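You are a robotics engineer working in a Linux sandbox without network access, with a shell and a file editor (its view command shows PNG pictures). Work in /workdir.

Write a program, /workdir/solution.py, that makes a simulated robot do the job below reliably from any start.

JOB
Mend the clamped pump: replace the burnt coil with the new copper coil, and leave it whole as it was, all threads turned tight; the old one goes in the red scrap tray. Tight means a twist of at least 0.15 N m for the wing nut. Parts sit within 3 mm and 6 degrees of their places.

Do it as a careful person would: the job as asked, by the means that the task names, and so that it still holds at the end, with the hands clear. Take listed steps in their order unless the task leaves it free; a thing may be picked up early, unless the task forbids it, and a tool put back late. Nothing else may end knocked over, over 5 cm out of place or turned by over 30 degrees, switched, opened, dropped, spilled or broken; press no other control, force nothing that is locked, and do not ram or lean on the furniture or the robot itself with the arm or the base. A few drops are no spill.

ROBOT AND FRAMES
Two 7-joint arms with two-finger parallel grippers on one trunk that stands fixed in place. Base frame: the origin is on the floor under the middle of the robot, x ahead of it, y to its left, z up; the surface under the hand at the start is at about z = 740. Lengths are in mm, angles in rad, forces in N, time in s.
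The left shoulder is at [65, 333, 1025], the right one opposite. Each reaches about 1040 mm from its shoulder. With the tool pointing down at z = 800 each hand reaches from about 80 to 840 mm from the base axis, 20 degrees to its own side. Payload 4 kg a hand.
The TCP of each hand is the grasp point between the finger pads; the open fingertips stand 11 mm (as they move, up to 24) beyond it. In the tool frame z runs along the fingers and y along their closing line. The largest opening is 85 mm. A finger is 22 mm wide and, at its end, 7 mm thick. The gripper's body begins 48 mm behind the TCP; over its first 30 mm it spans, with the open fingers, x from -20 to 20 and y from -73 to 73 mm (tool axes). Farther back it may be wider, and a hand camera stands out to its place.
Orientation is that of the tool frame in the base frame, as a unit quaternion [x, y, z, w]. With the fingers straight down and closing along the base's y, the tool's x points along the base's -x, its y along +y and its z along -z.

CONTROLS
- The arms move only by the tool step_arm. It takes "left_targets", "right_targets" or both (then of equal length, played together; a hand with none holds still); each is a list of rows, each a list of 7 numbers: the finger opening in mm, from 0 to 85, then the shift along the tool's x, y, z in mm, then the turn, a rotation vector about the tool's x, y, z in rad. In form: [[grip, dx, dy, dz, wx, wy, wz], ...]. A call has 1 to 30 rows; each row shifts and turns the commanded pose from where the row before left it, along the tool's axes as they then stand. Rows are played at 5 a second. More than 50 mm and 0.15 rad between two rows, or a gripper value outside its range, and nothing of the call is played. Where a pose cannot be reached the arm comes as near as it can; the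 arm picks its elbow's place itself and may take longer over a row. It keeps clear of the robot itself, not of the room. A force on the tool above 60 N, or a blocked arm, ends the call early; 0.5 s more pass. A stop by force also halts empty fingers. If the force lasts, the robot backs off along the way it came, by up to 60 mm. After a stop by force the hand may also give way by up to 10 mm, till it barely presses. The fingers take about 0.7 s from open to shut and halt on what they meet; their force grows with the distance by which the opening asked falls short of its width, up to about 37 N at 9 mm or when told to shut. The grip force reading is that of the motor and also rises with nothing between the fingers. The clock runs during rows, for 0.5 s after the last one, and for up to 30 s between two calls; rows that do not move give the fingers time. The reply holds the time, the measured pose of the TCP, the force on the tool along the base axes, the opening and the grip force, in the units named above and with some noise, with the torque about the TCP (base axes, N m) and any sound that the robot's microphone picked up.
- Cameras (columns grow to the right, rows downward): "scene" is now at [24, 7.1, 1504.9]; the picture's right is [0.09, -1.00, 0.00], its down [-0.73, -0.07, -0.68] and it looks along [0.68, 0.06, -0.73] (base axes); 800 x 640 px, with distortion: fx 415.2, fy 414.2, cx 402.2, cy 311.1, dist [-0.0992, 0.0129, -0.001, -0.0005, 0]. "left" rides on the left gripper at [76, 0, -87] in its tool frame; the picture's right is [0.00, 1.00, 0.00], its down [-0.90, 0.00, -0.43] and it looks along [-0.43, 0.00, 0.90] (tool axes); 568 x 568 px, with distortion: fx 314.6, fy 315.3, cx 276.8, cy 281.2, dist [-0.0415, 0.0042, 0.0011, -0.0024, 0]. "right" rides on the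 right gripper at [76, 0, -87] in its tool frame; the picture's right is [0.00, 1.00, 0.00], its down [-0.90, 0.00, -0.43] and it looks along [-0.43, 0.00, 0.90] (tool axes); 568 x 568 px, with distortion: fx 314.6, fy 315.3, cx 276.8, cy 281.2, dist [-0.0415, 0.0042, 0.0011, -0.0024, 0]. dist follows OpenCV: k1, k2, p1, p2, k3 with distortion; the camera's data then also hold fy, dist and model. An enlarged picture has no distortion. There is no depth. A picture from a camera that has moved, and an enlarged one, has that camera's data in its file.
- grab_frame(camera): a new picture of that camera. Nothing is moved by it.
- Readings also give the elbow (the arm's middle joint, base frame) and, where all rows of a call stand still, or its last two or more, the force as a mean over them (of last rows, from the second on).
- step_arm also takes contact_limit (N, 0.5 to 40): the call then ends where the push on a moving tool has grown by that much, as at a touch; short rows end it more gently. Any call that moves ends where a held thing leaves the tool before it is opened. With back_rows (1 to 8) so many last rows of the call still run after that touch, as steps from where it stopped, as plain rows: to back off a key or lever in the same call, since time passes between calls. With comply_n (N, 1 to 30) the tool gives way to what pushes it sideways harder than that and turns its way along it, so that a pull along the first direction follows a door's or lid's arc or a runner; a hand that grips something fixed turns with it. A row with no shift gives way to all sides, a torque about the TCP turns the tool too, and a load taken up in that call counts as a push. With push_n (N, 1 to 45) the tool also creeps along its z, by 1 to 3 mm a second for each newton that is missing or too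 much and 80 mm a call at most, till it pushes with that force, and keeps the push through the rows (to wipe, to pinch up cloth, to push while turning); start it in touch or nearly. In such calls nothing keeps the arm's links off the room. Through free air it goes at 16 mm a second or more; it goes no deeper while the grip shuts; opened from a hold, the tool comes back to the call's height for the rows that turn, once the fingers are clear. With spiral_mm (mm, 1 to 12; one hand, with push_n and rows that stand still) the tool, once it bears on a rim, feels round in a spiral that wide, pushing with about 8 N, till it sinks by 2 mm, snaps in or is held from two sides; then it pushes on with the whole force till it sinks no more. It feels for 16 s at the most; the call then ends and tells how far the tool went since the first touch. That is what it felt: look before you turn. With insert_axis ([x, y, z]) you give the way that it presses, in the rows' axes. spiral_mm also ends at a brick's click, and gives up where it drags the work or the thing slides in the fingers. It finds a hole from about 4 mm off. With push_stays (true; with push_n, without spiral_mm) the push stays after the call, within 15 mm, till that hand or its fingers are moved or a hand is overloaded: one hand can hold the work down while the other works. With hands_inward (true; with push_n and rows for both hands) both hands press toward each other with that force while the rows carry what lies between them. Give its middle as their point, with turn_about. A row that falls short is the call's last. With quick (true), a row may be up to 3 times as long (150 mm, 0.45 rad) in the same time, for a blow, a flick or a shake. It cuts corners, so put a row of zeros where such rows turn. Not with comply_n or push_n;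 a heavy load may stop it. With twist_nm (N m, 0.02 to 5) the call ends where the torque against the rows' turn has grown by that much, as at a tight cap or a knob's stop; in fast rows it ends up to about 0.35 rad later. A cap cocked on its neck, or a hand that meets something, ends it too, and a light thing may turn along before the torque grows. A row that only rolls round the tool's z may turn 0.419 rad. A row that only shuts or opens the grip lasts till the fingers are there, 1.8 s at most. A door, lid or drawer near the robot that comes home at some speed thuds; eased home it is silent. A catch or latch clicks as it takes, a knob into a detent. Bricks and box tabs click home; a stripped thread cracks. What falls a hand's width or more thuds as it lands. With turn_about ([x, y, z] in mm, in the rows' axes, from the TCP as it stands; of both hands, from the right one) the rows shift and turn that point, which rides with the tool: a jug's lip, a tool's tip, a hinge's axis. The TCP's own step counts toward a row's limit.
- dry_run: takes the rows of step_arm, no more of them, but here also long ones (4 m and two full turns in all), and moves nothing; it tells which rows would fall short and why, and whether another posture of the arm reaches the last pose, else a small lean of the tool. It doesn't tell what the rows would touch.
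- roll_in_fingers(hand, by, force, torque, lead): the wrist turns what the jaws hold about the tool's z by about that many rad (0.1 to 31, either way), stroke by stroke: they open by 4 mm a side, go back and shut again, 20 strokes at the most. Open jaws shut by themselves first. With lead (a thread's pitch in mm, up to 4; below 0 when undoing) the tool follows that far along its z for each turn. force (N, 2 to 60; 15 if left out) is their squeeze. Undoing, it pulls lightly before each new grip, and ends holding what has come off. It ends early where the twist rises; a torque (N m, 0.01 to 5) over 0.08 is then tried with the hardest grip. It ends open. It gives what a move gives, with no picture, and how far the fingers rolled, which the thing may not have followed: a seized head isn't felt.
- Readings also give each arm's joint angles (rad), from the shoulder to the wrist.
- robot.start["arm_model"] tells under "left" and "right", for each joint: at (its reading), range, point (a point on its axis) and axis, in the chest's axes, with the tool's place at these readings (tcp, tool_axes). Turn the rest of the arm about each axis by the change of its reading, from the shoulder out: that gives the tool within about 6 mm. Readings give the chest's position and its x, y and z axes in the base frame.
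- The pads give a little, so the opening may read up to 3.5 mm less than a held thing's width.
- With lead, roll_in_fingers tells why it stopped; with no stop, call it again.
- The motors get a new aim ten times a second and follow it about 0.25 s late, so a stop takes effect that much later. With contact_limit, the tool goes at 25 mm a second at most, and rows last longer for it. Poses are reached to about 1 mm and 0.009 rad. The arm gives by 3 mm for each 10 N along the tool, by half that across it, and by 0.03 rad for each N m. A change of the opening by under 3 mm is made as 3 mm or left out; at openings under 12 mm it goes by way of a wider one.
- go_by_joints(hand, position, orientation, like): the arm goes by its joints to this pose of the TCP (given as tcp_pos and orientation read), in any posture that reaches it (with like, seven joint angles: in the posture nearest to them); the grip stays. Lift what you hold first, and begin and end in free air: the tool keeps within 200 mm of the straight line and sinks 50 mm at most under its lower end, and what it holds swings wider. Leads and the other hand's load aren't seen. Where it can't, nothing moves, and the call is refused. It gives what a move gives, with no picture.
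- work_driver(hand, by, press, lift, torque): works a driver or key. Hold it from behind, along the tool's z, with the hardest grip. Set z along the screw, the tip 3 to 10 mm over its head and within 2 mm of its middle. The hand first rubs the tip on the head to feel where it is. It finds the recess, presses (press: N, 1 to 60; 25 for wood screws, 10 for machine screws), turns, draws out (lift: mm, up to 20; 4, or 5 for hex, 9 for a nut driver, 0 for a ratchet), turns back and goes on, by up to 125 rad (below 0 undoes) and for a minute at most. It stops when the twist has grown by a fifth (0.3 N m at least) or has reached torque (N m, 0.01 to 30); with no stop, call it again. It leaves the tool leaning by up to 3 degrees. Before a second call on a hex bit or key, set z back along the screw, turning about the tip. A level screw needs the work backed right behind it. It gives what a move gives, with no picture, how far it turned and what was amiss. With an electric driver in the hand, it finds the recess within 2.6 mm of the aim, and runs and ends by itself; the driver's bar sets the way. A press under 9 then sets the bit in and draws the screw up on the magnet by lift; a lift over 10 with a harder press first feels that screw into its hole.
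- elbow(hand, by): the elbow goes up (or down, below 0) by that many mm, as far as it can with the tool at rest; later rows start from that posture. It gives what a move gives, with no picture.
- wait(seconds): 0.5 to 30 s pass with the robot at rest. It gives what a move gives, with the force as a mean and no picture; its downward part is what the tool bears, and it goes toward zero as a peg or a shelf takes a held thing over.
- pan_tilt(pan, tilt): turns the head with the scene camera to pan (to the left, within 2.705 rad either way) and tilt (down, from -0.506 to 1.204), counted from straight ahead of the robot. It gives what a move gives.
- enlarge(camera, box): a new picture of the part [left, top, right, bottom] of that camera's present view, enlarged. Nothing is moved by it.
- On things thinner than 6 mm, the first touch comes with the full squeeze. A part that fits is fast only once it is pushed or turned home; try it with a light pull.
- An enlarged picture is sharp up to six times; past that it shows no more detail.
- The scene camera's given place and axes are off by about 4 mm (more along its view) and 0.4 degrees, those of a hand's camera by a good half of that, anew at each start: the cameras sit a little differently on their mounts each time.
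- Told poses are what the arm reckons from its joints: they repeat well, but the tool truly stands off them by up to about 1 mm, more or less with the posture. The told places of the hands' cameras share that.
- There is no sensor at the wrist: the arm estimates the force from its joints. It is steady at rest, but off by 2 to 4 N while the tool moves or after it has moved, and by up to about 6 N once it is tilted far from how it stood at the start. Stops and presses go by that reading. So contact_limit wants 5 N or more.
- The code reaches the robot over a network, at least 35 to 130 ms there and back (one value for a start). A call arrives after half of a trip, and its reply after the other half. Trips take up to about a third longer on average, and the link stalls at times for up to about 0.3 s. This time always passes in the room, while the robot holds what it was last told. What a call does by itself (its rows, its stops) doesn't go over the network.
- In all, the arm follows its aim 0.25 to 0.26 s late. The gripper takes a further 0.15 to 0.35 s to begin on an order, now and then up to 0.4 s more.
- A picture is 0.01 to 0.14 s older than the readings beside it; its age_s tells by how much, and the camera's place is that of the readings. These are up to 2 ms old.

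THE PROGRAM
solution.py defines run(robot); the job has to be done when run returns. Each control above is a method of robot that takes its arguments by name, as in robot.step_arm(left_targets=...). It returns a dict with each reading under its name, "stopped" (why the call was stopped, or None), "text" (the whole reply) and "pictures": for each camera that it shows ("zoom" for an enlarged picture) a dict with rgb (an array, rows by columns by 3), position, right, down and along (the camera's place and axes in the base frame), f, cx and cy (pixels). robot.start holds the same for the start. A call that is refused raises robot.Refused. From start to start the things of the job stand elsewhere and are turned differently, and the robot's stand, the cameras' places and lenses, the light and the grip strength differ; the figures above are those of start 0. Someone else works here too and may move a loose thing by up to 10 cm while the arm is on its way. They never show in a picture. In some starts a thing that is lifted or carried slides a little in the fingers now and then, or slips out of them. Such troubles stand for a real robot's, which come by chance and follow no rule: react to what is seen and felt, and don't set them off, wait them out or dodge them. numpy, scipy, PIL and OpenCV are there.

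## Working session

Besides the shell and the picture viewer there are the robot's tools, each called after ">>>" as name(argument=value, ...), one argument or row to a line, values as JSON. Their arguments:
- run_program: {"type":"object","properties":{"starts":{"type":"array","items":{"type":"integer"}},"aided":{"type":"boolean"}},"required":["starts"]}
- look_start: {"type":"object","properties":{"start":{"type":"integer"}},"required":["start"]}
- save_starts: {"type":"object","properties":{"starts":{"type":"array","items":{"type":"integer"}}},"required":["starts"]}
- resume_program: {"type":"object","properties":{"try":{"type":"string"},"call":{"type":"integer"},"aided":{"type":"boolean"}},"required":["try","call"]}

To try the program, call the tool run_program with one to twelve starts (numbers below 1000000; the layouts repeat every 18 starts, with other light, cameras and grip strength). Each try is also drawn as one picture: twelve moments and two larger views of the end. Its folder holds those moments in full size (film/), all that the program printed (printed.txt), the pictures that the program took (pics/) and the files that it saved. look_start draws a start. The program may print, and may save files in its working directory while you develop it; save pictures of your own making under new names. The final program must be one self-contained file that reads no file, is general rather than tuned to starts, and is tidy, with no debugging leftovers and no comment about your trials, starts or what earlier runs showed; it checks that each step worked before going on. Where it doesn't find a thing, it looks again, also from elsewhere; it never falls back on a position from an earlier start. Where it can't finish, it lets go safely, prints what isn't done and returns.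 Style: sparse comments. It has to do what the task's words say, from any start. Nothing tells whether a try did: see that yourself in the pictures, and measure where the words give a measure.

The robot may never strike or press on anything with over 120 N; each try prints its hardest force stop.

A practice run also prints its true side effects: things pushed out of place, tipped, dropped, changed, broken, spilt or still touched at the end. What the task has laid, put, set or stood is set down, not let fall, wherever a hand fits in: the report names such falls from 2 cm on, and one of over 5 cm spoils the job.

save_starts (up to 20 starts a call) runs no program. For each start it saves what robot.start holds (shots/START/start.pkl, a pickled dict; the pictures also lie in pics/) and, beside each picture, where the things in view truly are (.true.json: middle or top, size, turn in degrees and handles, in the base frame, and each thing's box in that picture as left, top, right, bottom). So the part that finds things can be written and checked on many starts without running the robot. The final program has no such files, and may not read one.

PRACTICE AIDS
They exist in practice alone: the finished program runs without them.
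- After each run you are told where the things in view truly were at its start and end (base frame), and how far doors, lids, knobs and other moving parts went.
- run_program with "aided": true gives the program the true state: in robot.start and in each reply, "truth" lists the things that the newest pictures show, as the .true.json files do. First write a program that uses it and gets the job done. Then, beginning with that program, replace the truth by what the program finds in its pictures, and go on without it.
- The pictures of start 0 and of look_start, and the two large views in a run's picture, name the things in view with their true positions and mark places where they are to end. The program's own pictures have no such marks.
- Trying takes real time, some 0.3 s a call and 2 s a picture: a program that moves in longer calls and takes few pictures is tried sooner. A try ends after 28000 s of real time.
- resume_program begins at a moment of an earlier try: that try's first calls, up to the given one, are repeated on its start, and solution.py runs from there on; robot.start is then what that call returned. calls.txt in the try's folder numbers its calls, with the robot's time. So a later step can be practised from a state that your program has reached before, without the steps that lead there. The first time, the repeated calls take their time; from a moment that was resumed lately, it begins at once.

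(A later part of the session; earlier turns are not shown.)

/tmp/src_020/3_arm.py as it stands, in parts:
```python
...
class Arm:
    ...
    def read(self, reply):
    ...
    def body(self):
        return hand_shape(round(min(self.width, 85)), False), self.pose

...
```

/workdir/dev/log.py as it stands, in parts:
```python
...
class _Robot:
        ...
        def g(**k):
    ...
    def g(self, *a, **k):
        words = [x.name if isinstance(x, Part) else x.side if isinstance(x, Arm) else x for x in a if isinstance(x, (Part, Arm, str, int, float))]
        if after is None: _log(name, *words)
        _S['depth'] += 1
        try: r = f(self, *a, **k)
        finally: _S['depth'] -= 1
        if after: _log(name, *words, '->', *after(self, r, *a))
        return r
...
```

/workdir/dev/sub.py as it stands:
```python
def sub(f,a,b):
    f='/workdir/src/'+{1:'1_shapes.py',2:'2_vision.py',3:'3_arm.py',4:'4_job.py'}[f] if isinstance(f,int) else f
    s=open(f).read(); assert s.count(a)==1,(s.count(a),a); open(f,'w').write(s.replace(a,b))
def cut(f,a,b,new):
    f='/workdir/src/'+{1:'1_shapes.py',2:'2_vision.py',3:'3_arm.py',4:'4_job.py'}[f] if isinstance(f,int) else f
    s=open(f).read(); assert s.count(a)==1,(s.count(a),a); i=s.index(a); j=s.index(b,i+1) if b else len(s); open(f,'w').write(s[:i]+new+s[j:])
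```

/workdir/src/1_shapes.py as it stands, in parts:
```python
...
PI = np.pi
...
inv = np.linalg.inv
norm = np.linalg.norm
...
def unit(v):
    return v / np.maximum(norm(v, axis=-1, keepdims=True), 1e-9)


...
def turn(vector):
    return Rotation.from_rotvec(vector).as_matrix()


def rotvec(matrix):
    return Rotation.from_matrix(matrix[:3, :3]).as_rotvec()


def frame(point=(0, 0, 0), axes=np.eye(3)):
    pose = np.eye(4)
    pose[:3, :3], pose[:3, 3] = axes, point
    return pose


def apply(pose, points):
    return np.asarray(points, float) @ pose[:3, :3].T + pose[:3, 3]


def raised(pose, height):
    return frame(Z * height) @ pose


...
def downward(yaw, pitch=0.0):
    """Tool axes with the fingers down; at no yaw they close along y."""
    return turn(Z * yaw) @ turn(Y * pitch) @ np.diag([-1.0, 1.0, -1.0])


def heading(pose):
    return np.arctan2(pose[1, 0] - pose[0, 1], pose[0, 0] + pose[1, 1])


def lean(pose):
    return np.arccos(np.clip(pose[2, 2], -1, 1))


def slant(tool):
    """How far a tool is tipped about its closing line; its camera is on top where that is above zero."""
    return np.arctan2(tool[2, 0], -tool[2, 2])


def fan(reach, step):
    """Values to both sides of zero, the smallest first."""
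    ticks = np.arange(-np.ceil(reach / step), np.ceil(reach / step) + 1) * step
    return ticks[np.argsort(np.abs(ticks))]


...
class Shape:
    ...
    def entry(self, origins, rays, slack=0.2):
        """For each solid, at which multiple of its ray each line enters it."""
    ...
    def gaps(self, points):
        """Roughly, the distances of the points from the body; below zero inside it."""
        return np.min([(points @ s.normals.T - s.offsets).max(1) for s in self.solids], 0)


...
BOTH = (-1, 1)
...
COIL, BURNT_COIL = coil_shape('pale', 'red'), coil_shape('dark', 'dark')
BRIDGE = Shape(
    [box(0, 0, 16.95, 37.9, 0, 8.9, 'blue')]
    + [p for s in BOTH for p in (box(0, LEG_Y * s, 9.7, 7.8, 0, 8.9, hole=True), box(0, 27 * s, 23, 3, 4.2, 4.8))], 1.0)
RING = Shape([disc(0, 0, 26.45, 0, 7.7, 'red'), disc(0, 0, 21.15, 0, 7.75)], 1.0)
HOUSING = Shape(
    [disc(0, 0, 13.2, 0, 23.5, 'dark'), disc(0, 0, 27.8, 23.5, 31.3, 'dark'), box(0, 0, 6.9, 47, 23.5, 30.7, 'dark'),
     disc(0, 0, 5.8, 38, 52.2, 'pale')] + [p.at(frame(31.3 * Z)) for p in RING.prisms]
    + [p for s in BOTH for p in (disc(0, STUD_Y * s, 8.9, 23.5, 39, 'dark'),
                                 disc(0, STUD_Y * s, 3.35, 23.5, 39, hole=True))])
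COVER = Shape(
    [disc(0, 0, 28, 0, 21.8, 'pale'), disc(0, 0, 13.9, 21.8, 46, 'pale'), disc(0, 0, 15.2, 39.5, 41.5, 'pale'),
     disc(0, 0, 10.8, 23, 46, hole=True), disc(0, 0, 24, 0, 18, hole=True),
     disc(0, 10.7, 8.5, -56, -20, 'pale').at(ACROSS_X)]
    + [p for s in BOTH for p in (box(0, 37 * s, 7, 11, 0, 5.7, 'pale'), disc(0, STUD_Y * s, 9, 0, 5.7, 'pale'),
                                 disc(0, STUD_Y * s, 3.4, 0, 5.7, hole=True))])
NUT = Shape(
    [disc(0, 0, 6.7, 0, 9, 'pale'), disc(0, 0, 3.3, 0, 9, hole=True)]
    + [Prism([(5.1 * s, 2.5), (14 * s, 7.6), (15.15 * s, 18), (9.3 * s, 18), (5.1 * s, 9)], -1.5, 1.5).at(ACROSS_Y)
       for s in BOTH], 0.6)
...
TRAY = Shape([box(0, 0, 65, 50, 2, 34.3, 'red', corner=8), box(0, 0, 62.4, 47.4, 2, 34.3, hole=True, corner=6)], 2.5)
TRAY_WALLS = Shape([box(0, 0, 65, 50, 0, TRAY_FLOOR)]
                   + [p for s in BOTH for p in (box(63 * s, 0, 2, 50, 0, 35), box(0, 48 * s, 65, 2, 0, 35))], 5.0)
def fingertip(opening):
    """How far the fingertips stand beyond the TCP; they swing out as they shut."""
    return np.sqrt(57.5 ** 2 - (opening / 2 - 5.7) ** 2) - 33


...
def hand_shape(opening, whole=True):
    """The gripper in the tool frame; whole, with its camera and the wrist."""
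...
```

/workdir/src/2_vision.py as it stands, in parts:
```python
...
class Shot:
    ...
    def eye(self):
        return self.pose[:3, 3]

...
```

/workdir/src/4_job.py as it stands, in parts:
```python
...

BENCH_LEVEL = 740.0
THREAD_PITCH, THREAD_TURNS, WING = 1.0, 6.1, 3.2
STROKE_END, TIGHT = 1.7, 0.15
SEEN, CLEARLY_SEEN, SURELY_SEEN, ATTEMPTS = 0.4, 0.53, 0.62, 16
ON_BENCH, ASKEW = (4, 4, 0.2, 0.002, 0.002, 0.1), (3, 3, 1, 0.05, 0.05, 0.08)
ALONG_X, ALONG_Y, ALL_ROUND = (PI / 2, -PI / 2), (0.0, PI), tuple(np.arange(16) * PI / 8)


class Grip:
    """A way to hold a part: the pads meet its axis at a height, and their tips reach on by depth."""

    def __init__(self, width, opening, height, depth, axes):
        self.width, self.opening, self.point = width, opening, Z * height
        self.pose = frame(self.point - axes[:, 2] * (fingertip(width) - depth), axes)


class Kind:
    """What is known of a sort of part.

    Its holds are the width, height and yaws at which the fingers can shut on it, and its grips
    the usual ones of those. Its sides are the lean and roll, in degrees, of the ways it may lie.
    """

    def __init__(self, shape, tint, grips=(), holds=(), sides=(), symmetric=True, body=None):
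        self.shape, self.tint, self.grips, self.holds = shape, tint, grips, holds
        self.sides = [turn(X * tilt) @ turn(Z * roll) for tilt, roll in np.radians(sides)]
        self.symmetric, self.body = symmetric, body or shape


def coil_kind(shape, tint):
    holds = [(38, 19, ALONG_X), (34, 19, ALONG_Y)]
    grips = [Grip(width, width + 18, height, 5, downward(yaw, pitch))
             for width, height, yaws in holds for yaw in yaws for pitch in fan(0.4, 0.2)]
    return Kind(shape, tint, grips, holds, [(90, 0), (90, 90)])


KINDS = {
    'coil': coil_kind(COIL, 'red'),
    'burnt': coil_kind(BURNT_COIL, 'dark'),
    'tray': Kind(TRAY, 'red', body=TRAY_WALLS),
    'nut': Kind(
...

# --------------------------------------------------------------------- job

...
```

View /tmp/m.png

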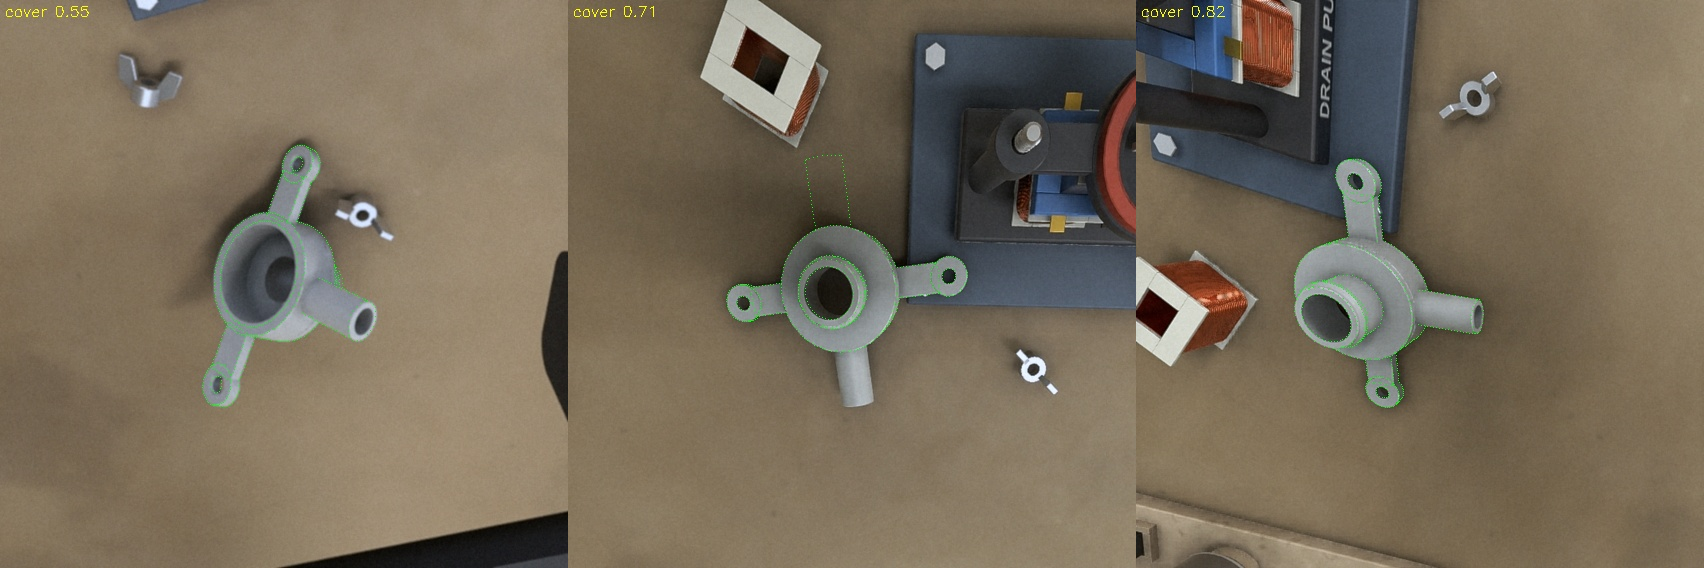

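```bash
cd /workdir; python3 - <<'E'
exec(open('/workdir/dev/sub.py').read())
cut(4, 'BENCH_LEVEL = 740.0', '# --------------------------------------------------------------------- job', '''BENCH_LEVEL = 740.0
THREAD_PITCH, THREAD_TURNS, WING = 1.0, 6.1, 3.2
STROKE_END, TIGHT = 1.7, 0.15
SEEN, CLEARLY_SEEN, ATTEMPTS = 0.4, 0.52, 20
FLAT, ASKEW = (4, 4, 0.2, 0.002, 0.002, 0.1), (3, 3, 2.5, 0.07, 0.07, 0.08)
ALONG_X, ALONG_Y = (PI / 2, -PI / 2), (0.0, PI)
HALF_TURN = frame(axes=turn(Z * PI))
PAD = np.array([(x, 0, -z) for x in np.arange(-9, 10) * 1.4 for z in np.arange(0.8, 28, 1.4)])


class Grip:
    """A way to hold a part: the fingers shut round a point of it, and their tips reach on by depth.

    With a low grip the tips touch what the part lies on.
    """

    def __init__(self, width, opening, point, depth, axes, low=False):
        self.width, self.opening, self.point, self.low = width, opening, point, low
        self.pose = frame(point - axes[:, 2] * (fingertip(width) - depth), axes)


class Kind:
    """What is known of a sort of part; its sides are the lean and roll, in degrees, of the ways it may lie."""

    def __init__(self, shape, tint, grips=(), sides=(), symmetric=True, body=None):
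        self.shape, self.tint, self.grips = shape, tint, grips
        self.sides = [turn(X * tilt) @ turn(Z * roll) for tilt, roll in np.radians(sides)]
        self.symmetric, self.body = symmetric, body or shape


def usual_grips(width, opening, height, depth, yaws, pitches=(0.0,)):
    return [Grip(width, opening, Z * height, depth, downward(yaw, pitch)) for yaw in yaws for pitch in pitches]


COIL_GRIPS = usual_grips(38, 56, 19, 5, ALONG_X, fan(0.4, 0.2)) + usual_grips(34, 52, 19, 5, ALONG_Y, fan(0.4, 0.2))
KINDS = {
    'tray': Kind(TRAY, 'red', body=TRAY_WALLS),
    'coil': Kind(COIL, 'red', COIL_GRIPS, [(90, 0), (90, 90)]),
    'burnt': Kind(BURNT_COIL, 'dark', COIL_GRIPS, [(90, 0), (90, 90)]),
    'bridge': Kind(BRIDGE, 'blue', usual_grips(34, 56, 4.5, 3, ALONG_X), [(15, 0), (15, 90), (35, 90), (90, 0)]),
    'ring': Kind(RING, 'red', usual_grips(53, 68, 4, 2.5, ALONG_X + ALONG_Y), [(15, 0)]),
    'housing': Kind(HOUSING, 'dark', usual_grips(56, 75, 27, 9, ALONG_X),
                    [(26, 0), (180, 0)] + [(tilt, roll) for tilt in (58, 90, 147) for roll in (75, 90, 105)]),
    'cover': Kind(COVER, 'pale', usual_grips(28, 50, 34, 8, ALONG_X + ALONG_Y),
                  [(28, 52), (28, 128), (132, 39), (132, 141), (180, 0)]
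                  + [(tilt, roll) for tilt in (90, 120) for roll in range(-120, -59, 15)], symmetric=False),
    'nut': Kind(NUT, 'pale', usual_grips(WING, 18, 14, 2.8, ALONG_Y),
                [(90, 0), (90, 17), (90, -17), (105, 0), (120, 0), (68, 38), (68, -38), (46, 90), (180, 0)]),
}


class Part:
    """A loose thing.

    Its seat is in the pump's frame, and entry is how far above that it first meets the pump.
    Its place is 'seat', 'pump' (on it, but not seated), 'bench', 'tray', 'hand' or None (lost).
    """

    def __init__(self, name, kind, seat=None, entry=0.0):
        self.name, self.kind, self.shape = name, KINDS[kind], KINDS[kind].shape
        self.seat, self.entry = frame(seat or (0, 0, 0)), entry
        self.place = 'seat' if seat else None
        self.pose = self.in_hand = self.grip = None
        self.unscrewed, self.slack, self.tried = 0.0, False, []

    @property
    def middle(self):
        return apply(self.pose, self.shape.middle)

    def bottom(self, pose):
        return apply(pose, self.kind.body.points)[:, 2].min()

    def found_at(self, pose, place):
        """Of two poses that look alike, the one that is turned less from the last is taken."""
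        poses = [pose, pose @ HALF_TURN] if self.kind.symmetric else [pose]
        last = pose if self.pose is None else self.pose
        self.pose, self.place = min(poses, key=lambda other: norm(rotvec(inv(last) @ other))), place

    def pinch(self, tips):
        """The width and the middle of what lies between the pads; None where it would twist or squirt out."""
        pad, line, inner = apply(tips, PAD), tips[:3, 1], np.abs(PAD[:, 0]) < 10
        faces = [40 - self.shape.entry(pad + 40 * s * line, -s * line[None], 0).min(0) for s in BOTH]
        back, front = (face[inner].max() for face in faces)
        if not 2 < back + front < 70 or max(faces[0].max() - back, faces[1].max() - front) > 0.7:
            return None
        a, b = (PAD[inner & (face > face[inner].max() - 0.4)] for face in faces)
        if norm(np.maximum(a.min(0) - b.max(0), b.min(0) - a.max(0)).clip(0)) > 0.15 * (back + front):
            return None
        return back + front, apply(tips, (a.mean(0) + b.mean(0)) * Z / 2 + Y * (front - back) / 2)

    def makeshift_grip(self, point, axes):
        """The deepest grip at a point of the part, with the tool at these axes; None if it is no good."""
        up = self.pose[2, :3]
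        room = (apply(self.pose, point)[2] - self.bottom(self.pose) - 0.3 - 11 * abs(up @ axes[:, 0])
                - (self.shape.radius / 2 + 12) * abs(up @ axes[:, 1])) / -(up @ axes[:, 2])
        tips = point + min(room, 10) * axes[:, 2]
        hold = self.pinch(frame(tips, axes))
        if hold is None:
            return None
        width, middle = hold
        grip = Grip(width, round(width + 12), middle, (tips - middle) @ axes[:, 2], axes, room < 10)
        points = apply(inv(grip.pose), self.shape.points[:800])
        clear = all(hand_shape(opening, False).gaps(points).min() > 0 for opening in (round(width + 3), grip.opening))
        return grip if clear else None

    def makeshift_grips(self):
        """Grips at any slant, for a part that lies on its side, far away or hemmed in."""
        axes, rounds = self.pose[:3, :3], [turn(Z * angle) for angle in np.arange(24) * PI / 12]
        lines = [axes @ spin @ X for spin in rounds]
        if lean(self.pose) > 0.3:
            lines += [spin @ unit(np.cross(Z, axes[:, 2])) for spin in rounds]
        grips = []
        for line in (line for line in lines if abs(line[2]) < 0.62):
            across = unit(np.cross(Z, line))
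            for pitch, share in itertools.product(fan(0.75, 0.25), (0.4, 0.8, 1.1, 1.45)):
                tool = axes.T @ np.c_[across, line, np.cross(across, line)] @ turn(Y * pitch)
                grips.append(self.makeshift_grip(Z * share * self.shape.middle[2], tool))
        return [grip for grip in grips if grip]

    def stance(self, in_hand):
        """How the part stands when it is let go: as nearly upright as the hand can tip it."""
        angle = slant(inv(in_hand)) * (abs(in_hand[1, 2]) < 0.7)
        axes = downward(0, np.clip(angle, -0.6, np.clip(angle - 0.3, 0.6, 1.15))) @ in_hand[:3, :3]
        pose = frame(axes=turn(-Z * heading(axes)) @ axes if lean(axes) > 0.25 else np.eye(3))
        return raised(pose, -self.bottom(pose))

    def drawback(self, grip):
        """The cost of a grip that leaves the part leaning, or that is like one that has failed."""
        alike = sum(norm(rotvec(inv(old.pose) @ grip.pose)) < 0.4 for old in self.tried)
        return 6 * lean(self.stance(inv(grip.pose))) ** 2 + 2 * alike

    def held_well(self):
        slide = self.grip.pose @ self.in_hand
        return norm(apply(slide, self.grip.point) - self.grip.point) < 9 and norm(rotvec(slide)) < 0.2


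''')
E
cat > /tmp/t2.py <<'E'
exec(open('/workdir/dev/lib.py').read())
for k, kind in KINDS.items():
    if k in ('tray', 'burnt'): continue
    for side in [np.eye(3)] + kind.sides:
        p = Part(k, k); pose = frame((0, 0, 0), side); p.pose = raised(pose, 740 - p.bottom(pose))
        t = time.process_time(); G = p.makeshift_grips(); t = time.process_time() - t
        L = [(round(np.degrees(lean(p.stance(inv(g.pose))))), round(g.width), round(np.degrees(slant(p.pose @ g.pose))), round(np.degrees(np.arcsin((p.pose @ g.pose)[2, 1]))), int(g.low),
              round(apply(p.pose @ g.pose, hand_shape(round(g.width), False).points)[:, 2].min() - 740, 1)) for g in G]
        print(k, round(np.degrees(lean(side))), len(G), '%.1fs' % t, 'minz', min([l[5] for l in L] or [0]), 'lowmax', max([l[5] for l in L if l[4]] or [0]), sorted(set(l[:5] for l in L))[:5], sorted(set(l[1] for l in L)))
E
OMP_NUM_THREADS=1 python3 /tmp/t2.py
```

```text
coil 0 168 0.6s minz 0.3 lowmax 0.3 [(0, 34, -43, 0, 0), (0, 34, -43, 0, 1), (0, 34, -29, 0, 0), (0, 34, -29, 0, 1), (0, 34, -14, 0, 0)] [34, 38, 41, 42, 48, 50, 51]
coil 90 520 1.0s minz -0.9 lowmax 2.1 [(0, 38, -43, 0, 0), (0, 38, 43, 0, 0), (0, 41, -43, -30, 1), (0, 41, -43, 30, 1), (0, 41, 43, -30, 1)] [35, 38, 39, 41, 42, 43, 45, 46, 47, 48, 51, 52, 53, 54]
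coil 90 440 0.9s minz 1.3 lowmax 2.3 [(0, 34, -43, 0, 0), (0, 34, 43, 0, 0), (0, 40, -43, -30, 1), (0, 40, -43, 30, 1), (0, 40, 43, -30, 1)] [31, 34, 36, 38, 39, 40, 48, 50, 51]
bridge 0 88 0.4s minz 0.2 lowmax 0.3 [(0, 34, -43, 0, 1), (0, 34, -29, 0, 1), (0, 34, -14, 0, 1), (0, 34, 0, 0, 1), (0, 34, 14, 0, 1)] [34, 56, 58, 63, 66]
bridge 15 50 0.4s minz 0.3 lowmax 0.3 [(0, 34, -43, 0, 0), (0, 34, -43, 0, 1), (0, 34, -29, 0, 0), (0, 34, -29, 0, 1), (0, 34, -14, 0, 0)] [34]
bridge 15 108 0.5s minz -1.4 lowmax 3.7 [(0, 34, -43, -15, 1), (0, 34, -43, 15, 1), (0, 34, -29, -15, 1), (0, 34, -29, 15, 1), (0, 34, -14, -15, 1)] [34, 37, 47, 52, 54, 55, 56, 58, 62, 64, 66, 68]
bridge 35 84 0.8s minz -3.7 lowmax 3.1 [(0, 46, -29, -30, 1), (0, 46, -29, 30, 1), (0, 46, 29, -30, 1), (0, 46, 29, 30, 1), (0, 48, -29, -30, 1)] [33, 42, 43, 44, 46, 48, 49, 51, 53, 54, 55, 56, 57, 58, 59, 60, 63]
bridge 90 112 0.7s minz 23.1 lowmax 0 [(0, 34, -43, 0, 0), (0, 34, 43, 0, 0), (53, 34, 29, 0, 0), (61, 30, -43, 0, 0), (61, 30, 43, 0, 0)] [9, 30, 34, 35]
ring 0 672 0.9s minz 0.2 lowmax 0.4 [(0, 51, -43, 0, 1), (0, 51, 43, 0, 1), (0, 52, -43, 0, 1), (0, 52, 43, 0, 1), (0, 53, -29, 0, 1)] [51, 52, 53]
ring 15 672 0.9s minz -1.8 lowmax 0.3 [(0, 51, -43, -15, 1), (0, 51, -43, -14, 1), (0, 51, -43, 14, 1), (0, 51, -43, 15, 1), (0, 51, 43, -15, 1)] [51, 52, 53]
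housing 0 336 1.4s minz 0.4 lowmax 0.4 [(0, 56, -43, 0, 0), (0, 56, -43, 0, 1), (0, 56, -29, 0, 0), (0, 56, -29, 0, 1), (0, 56, -14, 0, 0)] [56]
housing 26 570 2.8s minz 0.6 lowmax 4.1 [(0, 55, -29, 0, 0), (0, 55, -14, 0, 0), (0, 55, 14, 0, 0), (0, 55, 29, 0, 0), (0, 56, -43, -18, 0)] [55, 56]
housing 180 372 2.5s minz 0.3 lowmax 0.4 [(71, 56, -43, 0, 0), (71, 56, -43, 0, 1), (85, 56, -29, 0, 0), (100, 26, -14, 0, 0), (100, 56, -14, 0, 0)] [26, 56]
housing 58 228 2.1s minz 1.8 lowmax 20.0 [(0, 12, -43, -37, 1), (0, 12, -43, 37, 1), (0, 12, 43, -37, 1), (0, 12, 43, 37, 1), (0, 48, -43, -37, 1)] [4, 12, 26, 43, 44, 48, 53, 54, 55, 56, 66]
housing 58 208 2.0s minz 1.8 lowmax 20.0 [(0, 12, -43, -37, 1), (0, 12, -43, 37, 1), (0, 12, 43, -37, 1), (0, 12, 43, 37, 1), (0, 48, -43, -37, 1)] [12, 26, 43, 48, 53, 54, 55, 56]
housing 58 226 2.0s minz 1.8 lowmax 20.0 [(0, 12, -43, -37, 1), (0, 12, -43, 37, 1), (0, 12, 43, -37, 1), (0, 12, 43, 37, 1), (0, 48, -43, -37, 1)] [12, 26, 43, 44, 48, 53, 54, 55, 56]
housing 90 208 1.9s minz 5.4 lowmax 13.6 [(0, 53, -43, -30, 1), (0, 53, 43, 30, 1), (24, 26, 0, 30, 1), (38, 26, 14, -30, 1), (38, 26, 14, 30, 1)] [26, 52, 53, 54, 55, 56]
housing 90 242 1.9s minz 12.7 lowmax 13.6 [(38, 26, 14, -30, 1), (38, 26, 14, 30, 1), (53, 26, 29, -30, 1), (53, 26, 29, 30, 1), (61, 55, -43, 0, 0)] [26, 52, 53, 54, 55]
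housing 90 210 1.9s minz 5.4 lowmax 13.6 [(0, 53, -43, 30, 1), (0, 53, 43, -30, 1), (24, 26, 0, -30, 1), (38, 26, 14, -30, 1), (38, 26, 14, 30, 1)] [26, 52, 53, 54, 55, 56]
housing 147 488 2.7s minz 0.5 lowmax 12.7 [(44, 56, -43, 0, 0), (51, 56, -43, 0, 0), (53, 47, -43, -28, 1), (53, 54, -43, -28, 1), (53, 56, -43, -28, 1)] [26, 33, 39, 46, 47, 48, 49, 50, 51, 53, 54, 55, 56]
housing 147 490 2.7s minz 0.6 lowmax 12.7 [(53, 56, -43, -28, 1), (53, 56, -43, 28, 1), (56, 55, -29, -16, 0), (56, 55, -29, 16, 0), (58, 55, -43, 0, 0)] [26, 33, 39, 46, 48, 49, 50, 51, 53, 54, 55, 56, 66]
housing 147 488 2.7s minz 0.5 lowmax 12.7 [(44, 56, -43, 0, 0), (51, 56, -43, 0, 0), (53, 47, -43, 28, 1), (53, 54, -43, 28, 1), (53, 56, -43, 28, 1)] [26, 33, 39, 46, 47, 48, 49, 50, 51, 53, 54, 55, 56]
cover 0 346 1.4s minz 0.2 lowmax 0.4 [(0, 30, 0, 0, 0), (0, 56, -43, 0, 0), (0, 56, -43, 0, 1), (0, 56, -29, 0, 0), (0, 56, -29, 0, 1)] [30, 56, 60, 67, 68]
cover 28 580 2.8s minz 5.2 lowmax 6.9 [(0, 30, -29, -22, 0), (0, 30, -29, -16, 0), (0, 30, -29, -10, 0), (0, 30, -29, -3, 0), (0, 30, -29, 0, 0)] [30, 54, 55, 56, 57, 58, 59, 60, 61, 62, 64, 66, 67, 68, 69]
cover 28 580 2.8s minz 5.2 lowmax 6.9 [(0, 30, -29, -22, 0), (0, 30, -29, -17, 0), (0, 30, -29, -11, 0), (0, 30, -29, -4, 0), (0, 30, -29, 0, 0)] [30, 54, 55, 56, 57, 58, 59, 60, 61, 62, 64, 66, 67, 68, 69]
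cover 132 150 2.3s minz 1.0 lowmax 14.1 [(23, 56, -43, 0, 0), (23, 56, -43, 4, 0), (25, 56, -43, 15, 1), (26, 57, -43, 0, 0), (26, 68, -43, -18, 1)] [35, 50, 51, 54, 55, 56, 57, 58, 59, 61, 62, 63, 64, 65, 66, 67, 68, 70]
cover 132 164 2.3s minz 1.0 lowmax 14.1 [(23, 56, -43, -4, 0), (23, 56, -43, 0, 0), (25, 56, -43, -15, 1), (26, 57, -43, 0, 0), (26, 68, -43, 18, 1)] [35, 50, 51, 54, 55, 56, 57, 58, 59, 61, 62, 63, 64, 65, 66, 67, 68, 70]
cover 180 56 2.5s minz 0.3 lowmax 0.3 [(71, 56, -43, 0, 1), (71, 68, -43, 0, 0), (85, 56, -29, 0, 0), (100, 56, -14, 0, 0), (103, 56, 43, 0, 1)] [56, 68]
cover 90 116 1.9s minz 7.0 lowmax 7.3 [(0, 56, -43, -30, 1), (0, 56, -43, -15, 0), (0, 56, -43, 0, 0), (0, 56, -43, 15, 0), (0, 56, -43, 30, 1)] [46, 56, 59, 60, 61, 62, 64]
cover 90 124 1.8s minz 5.5 lowmax 13.7 [(0, 30, -43, -30, 1), (0, 30, -43, 30, 1), (0, 30, 43, -30, 1), (0, 30, 43, 30, 1), (0, 53, -43, 30, 1)] [30, 46, 53, 54, 56, 59, 60, 64, 68]
cover 90 130 1.9s minz 5.6 lowmax 13.7 [(0, 30, -43, -30, 1), (0, 30, -43, 30, 1), (0, 30, 43, -30, 1), (0, 30, 43, 30, 1), (0, 53, -43, -30, 1)] [30, 46, 53, 56, 64, 69]
cover 90 116 1.9s minz 5.5 lowmax 13.7 [(0, 30, -43, -30, 1), (0, 30, -43, 30, 1), (0, 30, 43, -30, 1), (0, 30, 43, 30, 1), (0, 53, -43, -30, 1)] [30, 46, 53, 54, 56, 59, 60, 68]
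cover 90 116 1.9s minz 7.0 lowmax 7.3 [(0, 56, -43, -30, 1), (0, 56, -43, -15, 0), (0, 56, -43, 0, 0), (0, 56, -43, 15, 0), (0, 56, -43, 30, 1)] [46, 56, 59, 60, 61, 62, 64]
cover 120 116 2.1s minz 3.5 lowmax 15.0 [(17, 17, -43, -26, 1), (17, 17, -43, 26, 1), (17, 54, -43, 26, 1), (17, 56, -43, 13, 1), (17, 56, -43, 26, 1)] [17, 36, 41, 47, 49, 52, 54, 55, 56, 57, 58, 59, 60, 61, 62, 65, 68]
cover 120 122 2.1s minz 2.8 lowmax 15.0 [(17, 17, -43, -26, 1), (17, 17, -43, 26, 1), (17, 53, -43, 26, 1), (17, 56, -43, 0, 0), (17, 56, -43, 13, 1)] [17, 53, 54, 55, 56, 57, 58, 59, 60, 61, 62, 64, 65]
cover 120 140 2.1s minz 1.4 lowmax 15.0 [(17, 17, -43, -26, 1), (17, 17, -43, 26, 1), (17, 53, -43, -26, 1), (17, 53, -43, 26, 1), (17, 56, -43, -13, 1)] [17, 53, 54, 55, 56, 57, 59, 60, 61, 62, 68]
cover 120 128 2.0s minz 2.8 lowmax 15.0 [(17, 17, -43, -26, 1), (17, 17, -43, 26, 1), (17, 53, -43, -26, 1), (17, 56, -43, -26, 1), (17, 56, -43, -13, 1)] [17, 53, 54, 55, 56, 57, 58, 59, 60, 61, 62, 64, 65, 67, 68]
cover 120 114 2.1s minz 3.5 lowmax 15.0 [(17, 17, -43, -26, 1), (17, 17, -43, 26, 1), (17, 54, -43, -26, 1), (17, 56, -43, -26, 1), (17, 56, -43, -13, 1)] [17, 36, 41, 47, 49, 52, 54, 55, 56, 57, 58, 59, 60, 61, 62, 65, 68]
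nut 0 304 0.7s minz 0.3 lowmax 0.3 [(0, 10, -43, 0, 1), (0, 10, 43, 0, 1), (0, 13, -43, 0, 1), (0, 13, -29, 0, 1), (0, 13, -14, 0, 0)] [10, 13, 29, 30]
nut 90 448 1.0s minz 0.3 lowmax 3.6 [(0, 6, -43, -15, 1), (0, 6, -43, 15, 1), (0, 6, 43, -15, 1), (0, 6, 43, 15, 1), (0, 8, -43, -15, 1)] [3, 5, 6, 8, 9, 10, 12, 13, 18, 20, 21, 22, 23, 24, 26, 27, 28, 29, 30, 31]
nut 90 214 0.8s minz -0.0 lowmax 6.3 [(0, 4, -43, 28, 1), (0, 4, 43, -28, 1), (0, 7, -43, 13, 1), (0, 7, 43, -13, 1), (0, 29, -43, -2, 1)] [3, 4, 5, 6, 7, 8, 11, 12, 13, 14, 18, 19, 20, 21, 22, 24, 25, 26, 27, 28, 29, 30]
nut 90 214 0.8s minz -0.0 lowmax 6.3 [(0, 4, -43, -28, 1), (0, 4, 43, 28, 1), (0, 7, -43, -13, 1), (0, 7, 43, 13, 1), (0, 29, -43, 2, 1)] [3, 4, 5, 6, 7, 8, 11, 12, 13, 14, 18, 19, 20, 21, 22, 24, 25, 26, 27, 28, 29, 30]
nut 105 348 0.9s minz 0.3 lowmax 5.9 [(17, 20, -29, -14, 1), (17, 20, -29, 14, 1), (17, 29, -29, 0, 1), (17, 30, -43, 0, 1), (17, 30, -29, 0, 1)] [7, 9, 11, 12, 13, 14, 15, 19, 20, 21, 22, 23, 24, 25, 26, 27, 28, 29, 30, 31]
nut 120 308 0.9s minz 0.3 lowmax 4.3 [(17, 10, -43, 0, 1), (17, 29, -43, 0, 1), (17, 30, -43, 0, 1), (21, 30, -43, 0, 1), (25, 12, -29, 0, 1)] [6, 10, 12, 13, 16, 19, 20, 21, 22, 23, 24, 25, 26, 27, 28, 29, 30, 31]
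nut 68 126 0.7s minz -0.4 lowmax 9.7 [(0, 3, -43, 34, 1), (0, 3, 43, -34, 1), (0, 5, -29, 34, 1), (0, 5, 29, -34, 1), (0, 6, -43, -21, 1)] [3, 4, 5, 6, 7, 8, 11, 13, 15, 19, 20, 24, 25, 26, 27, 28, 29, 30]
nut 68 126 0.7s minz -0.4 lowmax 9.7 [(0, 3, -43, -34, 1), (0, 3, 43, 34, 1), (0, 5, -29, -34, 1), (0, 5, 29, 34, 1), (0, 6, -43, 21, 1)] [3, 4, 5, 6, 7, 8, 11, 13, 15, 19, 20, 24, 25, 26, 27, 28, 29, 30]
nut 46 492 1.0s minz 0.3 lowmax 12.1 [(0, 13, -43, 0, 1), (0, 13, -29, -11, 1), (0, 13, -29, 0, 1), (0, 13, -29, 11, 1), (0, 13, -14, -11, 1)] [4, 5, 12, 13, 14, 15, 16, 24, 26, 27, 28]
nut 180 264 1.0s minz 0.3 lowmax 0.3 [(71, 13, -43, 0, 1), (71, 28, -43, 0, 1), (71, 29, -43, 0, 1), (71, 30, -43, 0, 1), (85, 13, -29, 0, 0)] [13, 28, 29, 30]
```

```bash
cd /workdir; python3 - <<'E'
exec(open('/workdir/dev/sub.py').read())
sub(4, "PAD = np.array([(x, 0, -z) for x in np.arange(-9, 10) * 1.4 for z in np.arange(0.8, 28, 1.4)])", "PAD = np.array([(x, 0, -z) for x in fan(9, 1.3) for z in np.arange(0.7, 28, 1.3)])")
sub(4, '''    With a low grip the tips touch what the part lies on.
    """

    def __init__(self, width, opening, point, depth, axes, low=False):
        self.width, self.opening, self.point, self.low = width, opening, point, low
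''', '''    Its flaw is a cost for a poor hold; with a low grip the tips touch what the part lies on.
    """

    def __init__(self, width, opening, point, depth, axes, flaw=0.0):
        self.width, self.opening, self.point, self.flaw, self.low = width, opening, point, flaw, False
''')
cut(4, '    def pinch(self, tips):', '    def makeshift_grips(self):', '''    def pinch(self, tips):
        """The grip that comes of shutting the fingers with their tips at a pose; None if it would twist the part."""
        pad, line = apply(tips, PAD), tips[:3, 1]
        faces = [40 - self.shape.entry(pad + 40 * s * line, -s * line[None], 0).min(0) for s in BOTH]
        back, front = (face.max() for face in faces)
        if not 2 < back + front < 70:
            return None
        a, b = (PAD[face > face.max() - 0.4] for face in faces)
        if norm(np.maximum(a.min(0) - b.max(0), b.min(0) - a.max(0)).clip(0)) > 0.15 * (back + front):
            return None
        middle = (a.mean(0) + b.mean(0)) * Z / 2 + Y * (front - back) / 2
        breadth = min(np.linalg.eigvalsh(np.cov(patch.T, bias=True))[1] for patch in (a, b))
        flaw = 8 * (breadth < 0.3) + 6 / np.sqrt(min(len(a), len(b))) + norm(apply(tips, middle) - self.shape.middle) / 15
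        return Grip(back + front, round(back + front + 12), apply(tips, middle), -middle[2], tips[:3, :3], flaw)

    def makeshift_grip(self, point, axes):
        """The deepest grip at a point of the part, with the tool at these axes; None if it is no good."""
        up, floor = self.pose[2, :3], self.bottom(self.pose)
        sag = np.abs(up @ axes[:, :2]) @ (11, self.shape.radius / 2 + 10)
        depth = min(10, (apply(self.pose, point)[2] - floor - sag - 0.3) / -(up @ axes[:, 2]))
        grip = self.pinch(frame(point + depth * axes[:, 2], axes))
        if grip is None:
            return None
        hands = [hand_shape(opening, False) for opening in (round(grip.width + 3), grip.opening)]
        height = min(apply(self.pose @ grip.pose, hand.points)[:, 2].min() for hand in hands) - floor
        points = apply(inv(grip.pose), self.shape.points[:800])
        grip.low = height < 1.2
        return grip if height > 0 and all(hand.gaps(points).min() > 0 for hand in hands) else None

''')
sub(4, '''        """The cost of a grip that leaves the part leaning, or that is like one that has failed."""
        alike = sum(norm(rotvec(inv(old.pose) @ grip.pose)) < 0.4 for old in self.tried)
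        return 6 * lean(self.stance(inv(grip.pose))) ** 2 + 2 * alike
''', '''        """The cost of a grip that is poor, leaves the part leaning, or is like one that has failed."""
        alike = sum(norm(rotvec(inv(old.pose) @ grip.pose)) < 0.4 for old in self.tried)
        return grip.flaw + 10 * lean(self.stance(inv(grip.pose))) + 2 * alike
''')
E
cat > /tmp/t2.py <<'E'
exec(open('/workdir/dev/lib.py').read())
for k, kind in KINDS.items():
    if k in ('tray', 'burnt'): continue
    for side in [np.eye(3)] + kind.sides:
        p = Part(k, k); pose = frame((0, 0, 0), side); p.pose = raised(pose, 740 - p.bottom(pose))
        t = time.process_time(); G = p.makeshift_grips(); t = time.process_time() - t
        L = ['%04.1f f%.1f l%d w%d s%d r%d %s' % (p.drawback(g) + 3 * np.arccos(min(1, -(p.pose @ g.pose)[2, 2])), g.flaw, round(np.degrees(lean(p.stance(inv(g.pose))))), round(g.width), round(np.degrees(slant(p.pose @ g.pose))), abs(round(np.degrees(np.arcsin((p.pose @ g.pose)[2, 1])))), 'low' * g.low.item()) for g in G]
        print(k, round(np.degrees(lean(side))), len(G), '|', ' | '.join(sorted(set(L))[:5]))
E
OMP_NUM_THREADS=1 python3 /tmp/t2.py
```

```text
coil 0 150 | 02.3 f2.3 l0 w34 s0 r0  | 02.3 f2.3 l0 w38 s0 r0  | 03.9 f1.6 l0 w42 s-43 r0 low | 03.9 f1.6 l0 w42 s43 r0 low | 04.1 f1.9 l0 w41 s-43 r0 low
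coil 90 462 | 04.4 f0.6 l17 w35 s-14 r0  | 04.7 f0.5 l24 w35 s0 r0  | 04.8 f0.6 l24 w35 s0 r0  | 05.1 f1.1 l17 w39 s-14 r15 low | 05.3 f1.2 l17 w39 s-14 r15 low
coil 90 448 | 04.4 f0.6 l17 w31 s-14 r0  | 04.7 f0.5 l24 w31 s0 r0  | 04.9 f0.6 l24 w31 s0 r0  | 06.2 f1.5 l17 w36 s-29 r15  | 07.9 f1.5 l27 w36 s29 r15 
bridge 0 82 | 00.6 f0.6 l0 w34 s0 r0 low | 01.6 f0.8 l0 w34 s-14 r0 low | 01.6 f0.8 l0 w34 s14 r0 low | 01.6 f0.9 l0 w34 s-14 r0 low | 01.6 f0.9 l0 w34 s14 r0 low
bridge 15 50 | 00.6 f0.6 l0 w34 s0 r0  | 01.3 f0.6 l0 w34 s-14 r0  | 01.3 f0.6 l0 w34 s-14 r0 low | 01.3 f0.6 l0 w34 s14 r0  | 01.3 f0.6 l0 w34 s14 r0 low
bridge 15 136 | 01.7 f0.9 l0 w34 s0 r15  | 02.6 f1.5 l0 w34 s-14 r15  | 02.6 f1.5 l0 w34 s14 r15  | 03.9 f2.2 l0 w34 s-29 r15  | 03.9 f2.2 l0 w34 s29 r15 
bridge 35 80 | 14.4 f12.6 l0 w36 s0 r34 low | 14.7 f12.9 l0 w35 s-14 r34 low | 14.7 f12.9 l0 w35 s14 r34 low | 14.8 f12.9 l0 w35 s-14 r34 low | 14.8 f12.9 l0 w35 s14 r34 low
bridge 90 96 | 02.8 f0.6 l0 w34 s-43 r0  | 02.8 f0.6 l0 w34 s43 r0  | 02.9 f0.6 l0 w34 s-43 r0  | 02.9 f0.6 l0 w34 s43 r0  | 02.9 f0.7 l0 w34 s-43 r0 
ring 0 672 | 01.0 f1.0 l0 w53 s0 r0 low | 02.0 f1.3 l0 w53 s-14 r0 low | 02.0 f1.3 l0 w53 s14 r0 low | 02.1 f1.3 l0 w53 s-14 r0 low | 02.1 f1.3 l0 w53 s14 r0 low
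ring 15 168 | 01.0 f1.0 l0 w53 s0 r0  | 01.0 f1.0 l0 w53 s0 r0 low | 01.2 f1.0 l0 w53 s0 r4 low | 01.7 f0.9 l0 w53 s-14 r0 low | 01.7 f0.9 l0 w53 s-14 r4 low
housing 0 368 | 01.0 f1.0 l0 w56 s0 r0  | 01.3 f1.3 l0 w56 s0 r0 low | 01.6 f1.6 l0 w56 s0 r0  | 01.8 f1.0 l0 w56 s-14 r0  | 01.8 f1.0 l0 w56 s14 r0 
housing 26 628 | 01.1 f1.1 l0 w56 s0 r0  | 01.4 f1.1 l0 w56 s0 r7  | 01.6 f1.6 l0 w56 s0 r0  | 01.7 f1.0 l0 w56 s0 r13  | 01.7 f1.1 l0 w56 s0 r13 
housing 180 426 | 15.7 f1.1 l71 w56 s-43 r0  | 15.8 f1.1 l71 w56 s-43 r0  | 15.8 f1.2 l71 w56 s-43 r0  | 16.2 f1.6 l71 w56 s-43 r0 low | 16.3 f1.7 l71 w26 s-43 r0 
housing 58 286 | 02.5 f1.0 l0 w56 s-14 r25  | 02.5 f1.0 l0 w56 s14 r25  | 02.7 f1.7 l0 w56 s-14 r13  | 02.7 f1.7 l0 w56 s14 r13  | 03.0 f1.1 l0 w56 s-29 r25 
housing 58 286 | 03.2 f1.7 l0 w56 s-14 r25  | 03.2 f1.7 l0 w56 s14 r25  | 03.6 f1.6 l0 w56 s-29 r25  | 03.6 f1.6 l0 w56 s29 r25  | 04.0 f2.1 l0 w56 s0 r37 
housing 58 284 | 02.5 f1.0 l0 w56 s-14 r25  | 02.5 f1.0 l0 w56 s14 r25  | 02.7 f1.7 l0 w56 s-14 r13  | 02.7 f1.7 l0 w56 s14 r13  | 03.0 f1.1 l0 w56 s-29 r25 
housing 90 264 | 04.1 f1.7 l0 w56 s-43 r15  | 04.1 f1.7 l0 w56 s43 r15  | 05.3 f2.7 l0 w53 s-43 r30  | 05.3 f2.7 l0 w53 s43 r30  | 07.5 f1.7 l24 w26 s0 r30 
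housing 90 290 | 05.3 f2.7 l0 w53 s-43 r30  | 05.3 f2.7 l0 w53 s43 r30  | 09.2 f1.7 l38 w26 s14 r0  | 09.5 f1.7 l38 w26 s14 r15  | 10.2 f1.7 l38 w26 s14 r30 
housing 90 266 | 04.1 f1.7 l0 w56 s-43 r15  | 04.1 f1.7 l0 w56 s43 r15  | 05.3 f2.7 l0 w53 s-43 r30  | 05.3 f2.7 l0 w53 s43 r30  | 09.2 f1.7 l38 w26 s14 r0 
housing 147 598 | 10.6 f1.7 l38 w26 s-43 r0  | 10.8 f1.7 l39 w26 s-43 r8  | 11.4 f1.7 l42 w26 s-43 r16  | 12.3 f1.7 l46 w26 s-43 r23  | 12.6 f1.7 l53 w26 s-29 r8 
housing 147 606 | 10.6 f1.7 l38 w26 s-43 r0  | 10.8 f1.7 l39 w26 s-43 r8  | 11.4 f1.7 l42 w26 s-43 r16  | 12.3 f1.7 l46 w26 s-43 r23  | 12.4 f1.7 l52 w26 s-29 r0 
housing 147 594 | 10.6 f1.7 l38 w26 s-43 r0  | 10.8 f1.7 l39 w26 s-43 r8  | 11.4 f1.7 l42 w26 s-43 r16  | 12.3 f1.7 l46 w26 s-43 r23  | 12.4 f1.7 l52 w26 s-29 r0 
cover 0 454 | 01.8 f1.8 l0 w56 s0 r0  | 01.8 f1.8 l0 w56 s0 r0 low | 02.0 f2.0 l0 w56 s0 r0  | 02.5 f1.7 l0 w56 s-14 r0  | 02.5 f1.7 l0 w56 s-14 r0 low
cover 28 712 | 01.7 f1.7 l0 w56 s0 r0  | 01.8 f1.7 l0 w56 s0 r3  | 01.8 f1.8 l0 w56 s0 r0  | 01.9 f1.7 l0 w56 s0 r3  | 01.9 f1.7 l0 w56 s0 r4 
cover 28 710 | 01.7 f1.7 l0 w56 s0 r0  | 01.8 f1.7 l0 w56 s0 r3  | 01.8 f1.8 l0 w56 s0 r0  | 01.9 f1.7 l0 w56 s0 r3  | 01.9 f1.7 l0 w56 s0 r4 
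cover 132 204 | 08.2 f1.9 l23 w56 s-43 r0  | 08.3 f1.9 l23 w56 s-43 r4  | 08.7 f2.0 l25 w56 s-43 r15  | 09.4 f1.8 l29 w56 s-43 r26  | 10.8 f3.1 l29 w56 s-43 r26 
cover 132 212 | 08.2 f1.9 l23 w56 s-43 r0  | 08.3 f1.9 l23 w56 s-43 r4  | 08.7 f2.0 l25 w56 s-43 r15  | 09.4 f1.8 l29 w56 s-43 r26  | 10.8 f3.1 l29 w56 s-43 r26 
cover 180 80 | 16.5 f1.8 l71 w56 s-43 r0 low | 17.6 f2.9 l71 w56 s-43 r0 low | 18.0 f1.6 l85 w56 s-29 r0  | 18.2 f1.8 l85 w56 s-29 r0  | 18.3 f1.9 l85 w56 s-29 r0 
cover 90 166 | 04.1 f1.8 l0 w56 s-43 r0  | 04.1 f1.8 l0 w56 s-43 r15  | 04.1 f1.8 l0 w56 s43 r0  | 04.1 f1.8 l0 w56 s43 r15  | 04.3 f2.1 l0 w56 s-43 r0 
cover 90 216 | 04.2 f1.8 l0 w56 s-43 r15  | 04.2 f1.8 l0 w56 s43 r15  | 04.3 f2.1 l0 w56 s-43 r0  | 04.3 f2.1 l0 w56 s43 r0  | 04.4 f2.1 l0 w56 s-43 r15 
cover 90 226 | 04.3 f2.1 l0 w56 s-43 r0  | 04.3 f2.1 l0 w56 s43 r0  | 04.4 f2.1 l0 w56 s-43 r15  | 04.4 f2.1 l0 w56 s43 r15  | 05.2 f2.6 l0 w56 s-43 r30 
cover 90 198 | 04.2 f1.8 l0 w56 s-43 r15  | 04.2 f1.8 l0 w56 s43 r15  | 04.3 f2.1 l0 w56 s-43 r0  | 04.3 f2.1 l0 w56 s43 r0  | 04.4 f2.1 l0 w56 s-43 r15 
cover 90 168 | 04.1 f1.8 l0 w56 s-43 r0  | 04.1 f1.8 l0 w56 s-43 r15  | 04.1 f1.8 l0 w56 s43 r0  | 04.1 f1.8 l0 w56 s43 r15  | 04.3 f2.1 l0 w56 s-43 r0 
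cover 120 190 | 07.1 f1.7 l17 w56 s-43 r13  | 07.4 f1.9 l17 w56 s-43 r26  | 07.4 f2.1 l17 w56 s-43 r13  | 08.2 f2.0 l26 w56 s-29 r13  | 08.6 f3.2 l17 w30 s-43 r13 
cover 120 210 | 07.0 f1.7 l17 w56 s-43 r0  | 07.1 f1.7 l17 w56 s-43 r13  | 07.3 f2.1 l17 w56 s-43 r0  | 07.4 f2.0 l17 w56 s-43 r13  | 07.5 f1.9 l17 w56 s-43 r26 
cover 120 214 | 07.0 f1.7 l17 w56 s-43 r0  | 07.1 f1.7 l17 w56 s-43 r13  | 07.3 f2.1 l17 w56 s-43 r0  | 07.4 f2.1 l17 w56 s-43 r13  | 07.7 f1.7 l25 w56 s-29 r0 
cover 120 212 | 07.0 f1.7 l17 w56 s-43 r0  | 07.1 f1.7 l17 w56 s-43 r13  | 07.3 f2.1 l17 w56 s-43 r0  | 07.4 f2.0 l17 w56 s-43 r13  | 07.5 f1.9 l17 w56 s-43 r26 
cover 120 184 | 07.1 f1.7 l17 w56 s-43 r13  | 07.4 f1.9 l17 w56 s-43 r26  | 07.4 f2.1 l17 w56 s-43 r13  | 08.2 f2.0 l26 w56 s-29 r13  | 08.6 f3.2 l17 w30 s-43 r13 
nut 0 328 | 01.5 f1.5 l0 w14 s0 r0 low | 01.6 f1.6 l0 w13 s0 r0 low | 01.6 f1.6 l0 w14 s0 r0  | 01.7 f1.7 l0 w13 s0 r0  | 02.4 f2.4 l0 w30 s0 r0 
nut 90 452 | 05.0 f2.8 l0 w30 s-43 r0 low | 05.0 f2.8 l0 w30 s43 r0 low | 05.7 f3.4 l0 w30 s-43 r0 low | 05.7 f3.4 l0 w30 s43 r0 low | 06.2 f2.4 l17 w30 s-14 r0 low
nut 90 204 | 13.6 f11.3 l0 w29 s-43 r0 low | 13.6 f11.3 l0 w29 s-43 r2 low | 13.6 f11.3 l0 w29 s43 r0 low | 13.6 f11.3 l0 w29 s43 r2 low | 14.0 f11.8 l0 w30 s-43 r2 low
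nut 90 204 | 13.6 f11.3 l0 w29 s-43 r0 low | 13.6 f11.3 l0 w29 s-43 r2 low | 13.6 f11.3 l0 w29 s43 r0 low | 13.6 f11.3 l0 w29 s43 r2 low | 14.0 f11.8 l0 w30 s-43 r2 low
nut 105 356 | 06.8 f2.3 l17 w30 s-29 r0 low | 07.0 f2.5 l17 w29 s-29 r0 low | 07.1 f2.1 l25 w30 s-14 r0 low | 07.1 f2.6 l17 w30 s-29 r0 low | 07.5 f3.0 l17 w30 s-29 r0 low
nut 120 284 | 08.1 f2.8 l17 w29 s-43 r0 low | 08.3 f2.4 l25 w29 s-29 r0 low | 08.5 f2.6 l25 w30 s-29 r0 low | 10.1 f2.4 l40 w30 s-14 r0 low | 10.2 f2.5 l40 w29 s-14 r0 low
nut 68 112 | 09.7 f2.9 l26 w3 s29 r34  | 12.8 f3.3 l46 w27 s29 r0 low | 13.7 f11.4 l0 w5 s-29 r34  | 13.7 f11.4 l0 w5 s29 r34  | 15.2 f2.9 l57 w3 s-29 r34 
nut 68 112 | 09.7 f2.9 l26 w3 s29 r34  | 12.8 f3.3 l46 w27 s29 r0 low | 13.7 f11.4 l0 w5 s-29 r34  | 13.7 f11.4 l0 w5 s29 r34  | 15.2 f2.9 l57 w3 s-29 r34 
nut 46 488 | 01.4 f1.4 l0 w13 s0 r0  | 01.4 f1.4 l0 w13 s0 r0 low | 01.5 f1.5 l0 w13 s0 r0  | 01.5 f1.5 l0 w13 s0 r0 low | 02.0 f1.4 l0 w13 s0 r11 low
nut 180 296 | 16.1 f1.4 l71 w13 s-43 r0 low | 16.1 f1.5 l71 w13 s-43 r0 low | 16.2 f1.6 l71 w13 s-43 r0 low | 16.3 f1.6 l71 w13 s-43 r0 low | 16.3 f1.6 l71 w14 s-43 r0 low
```

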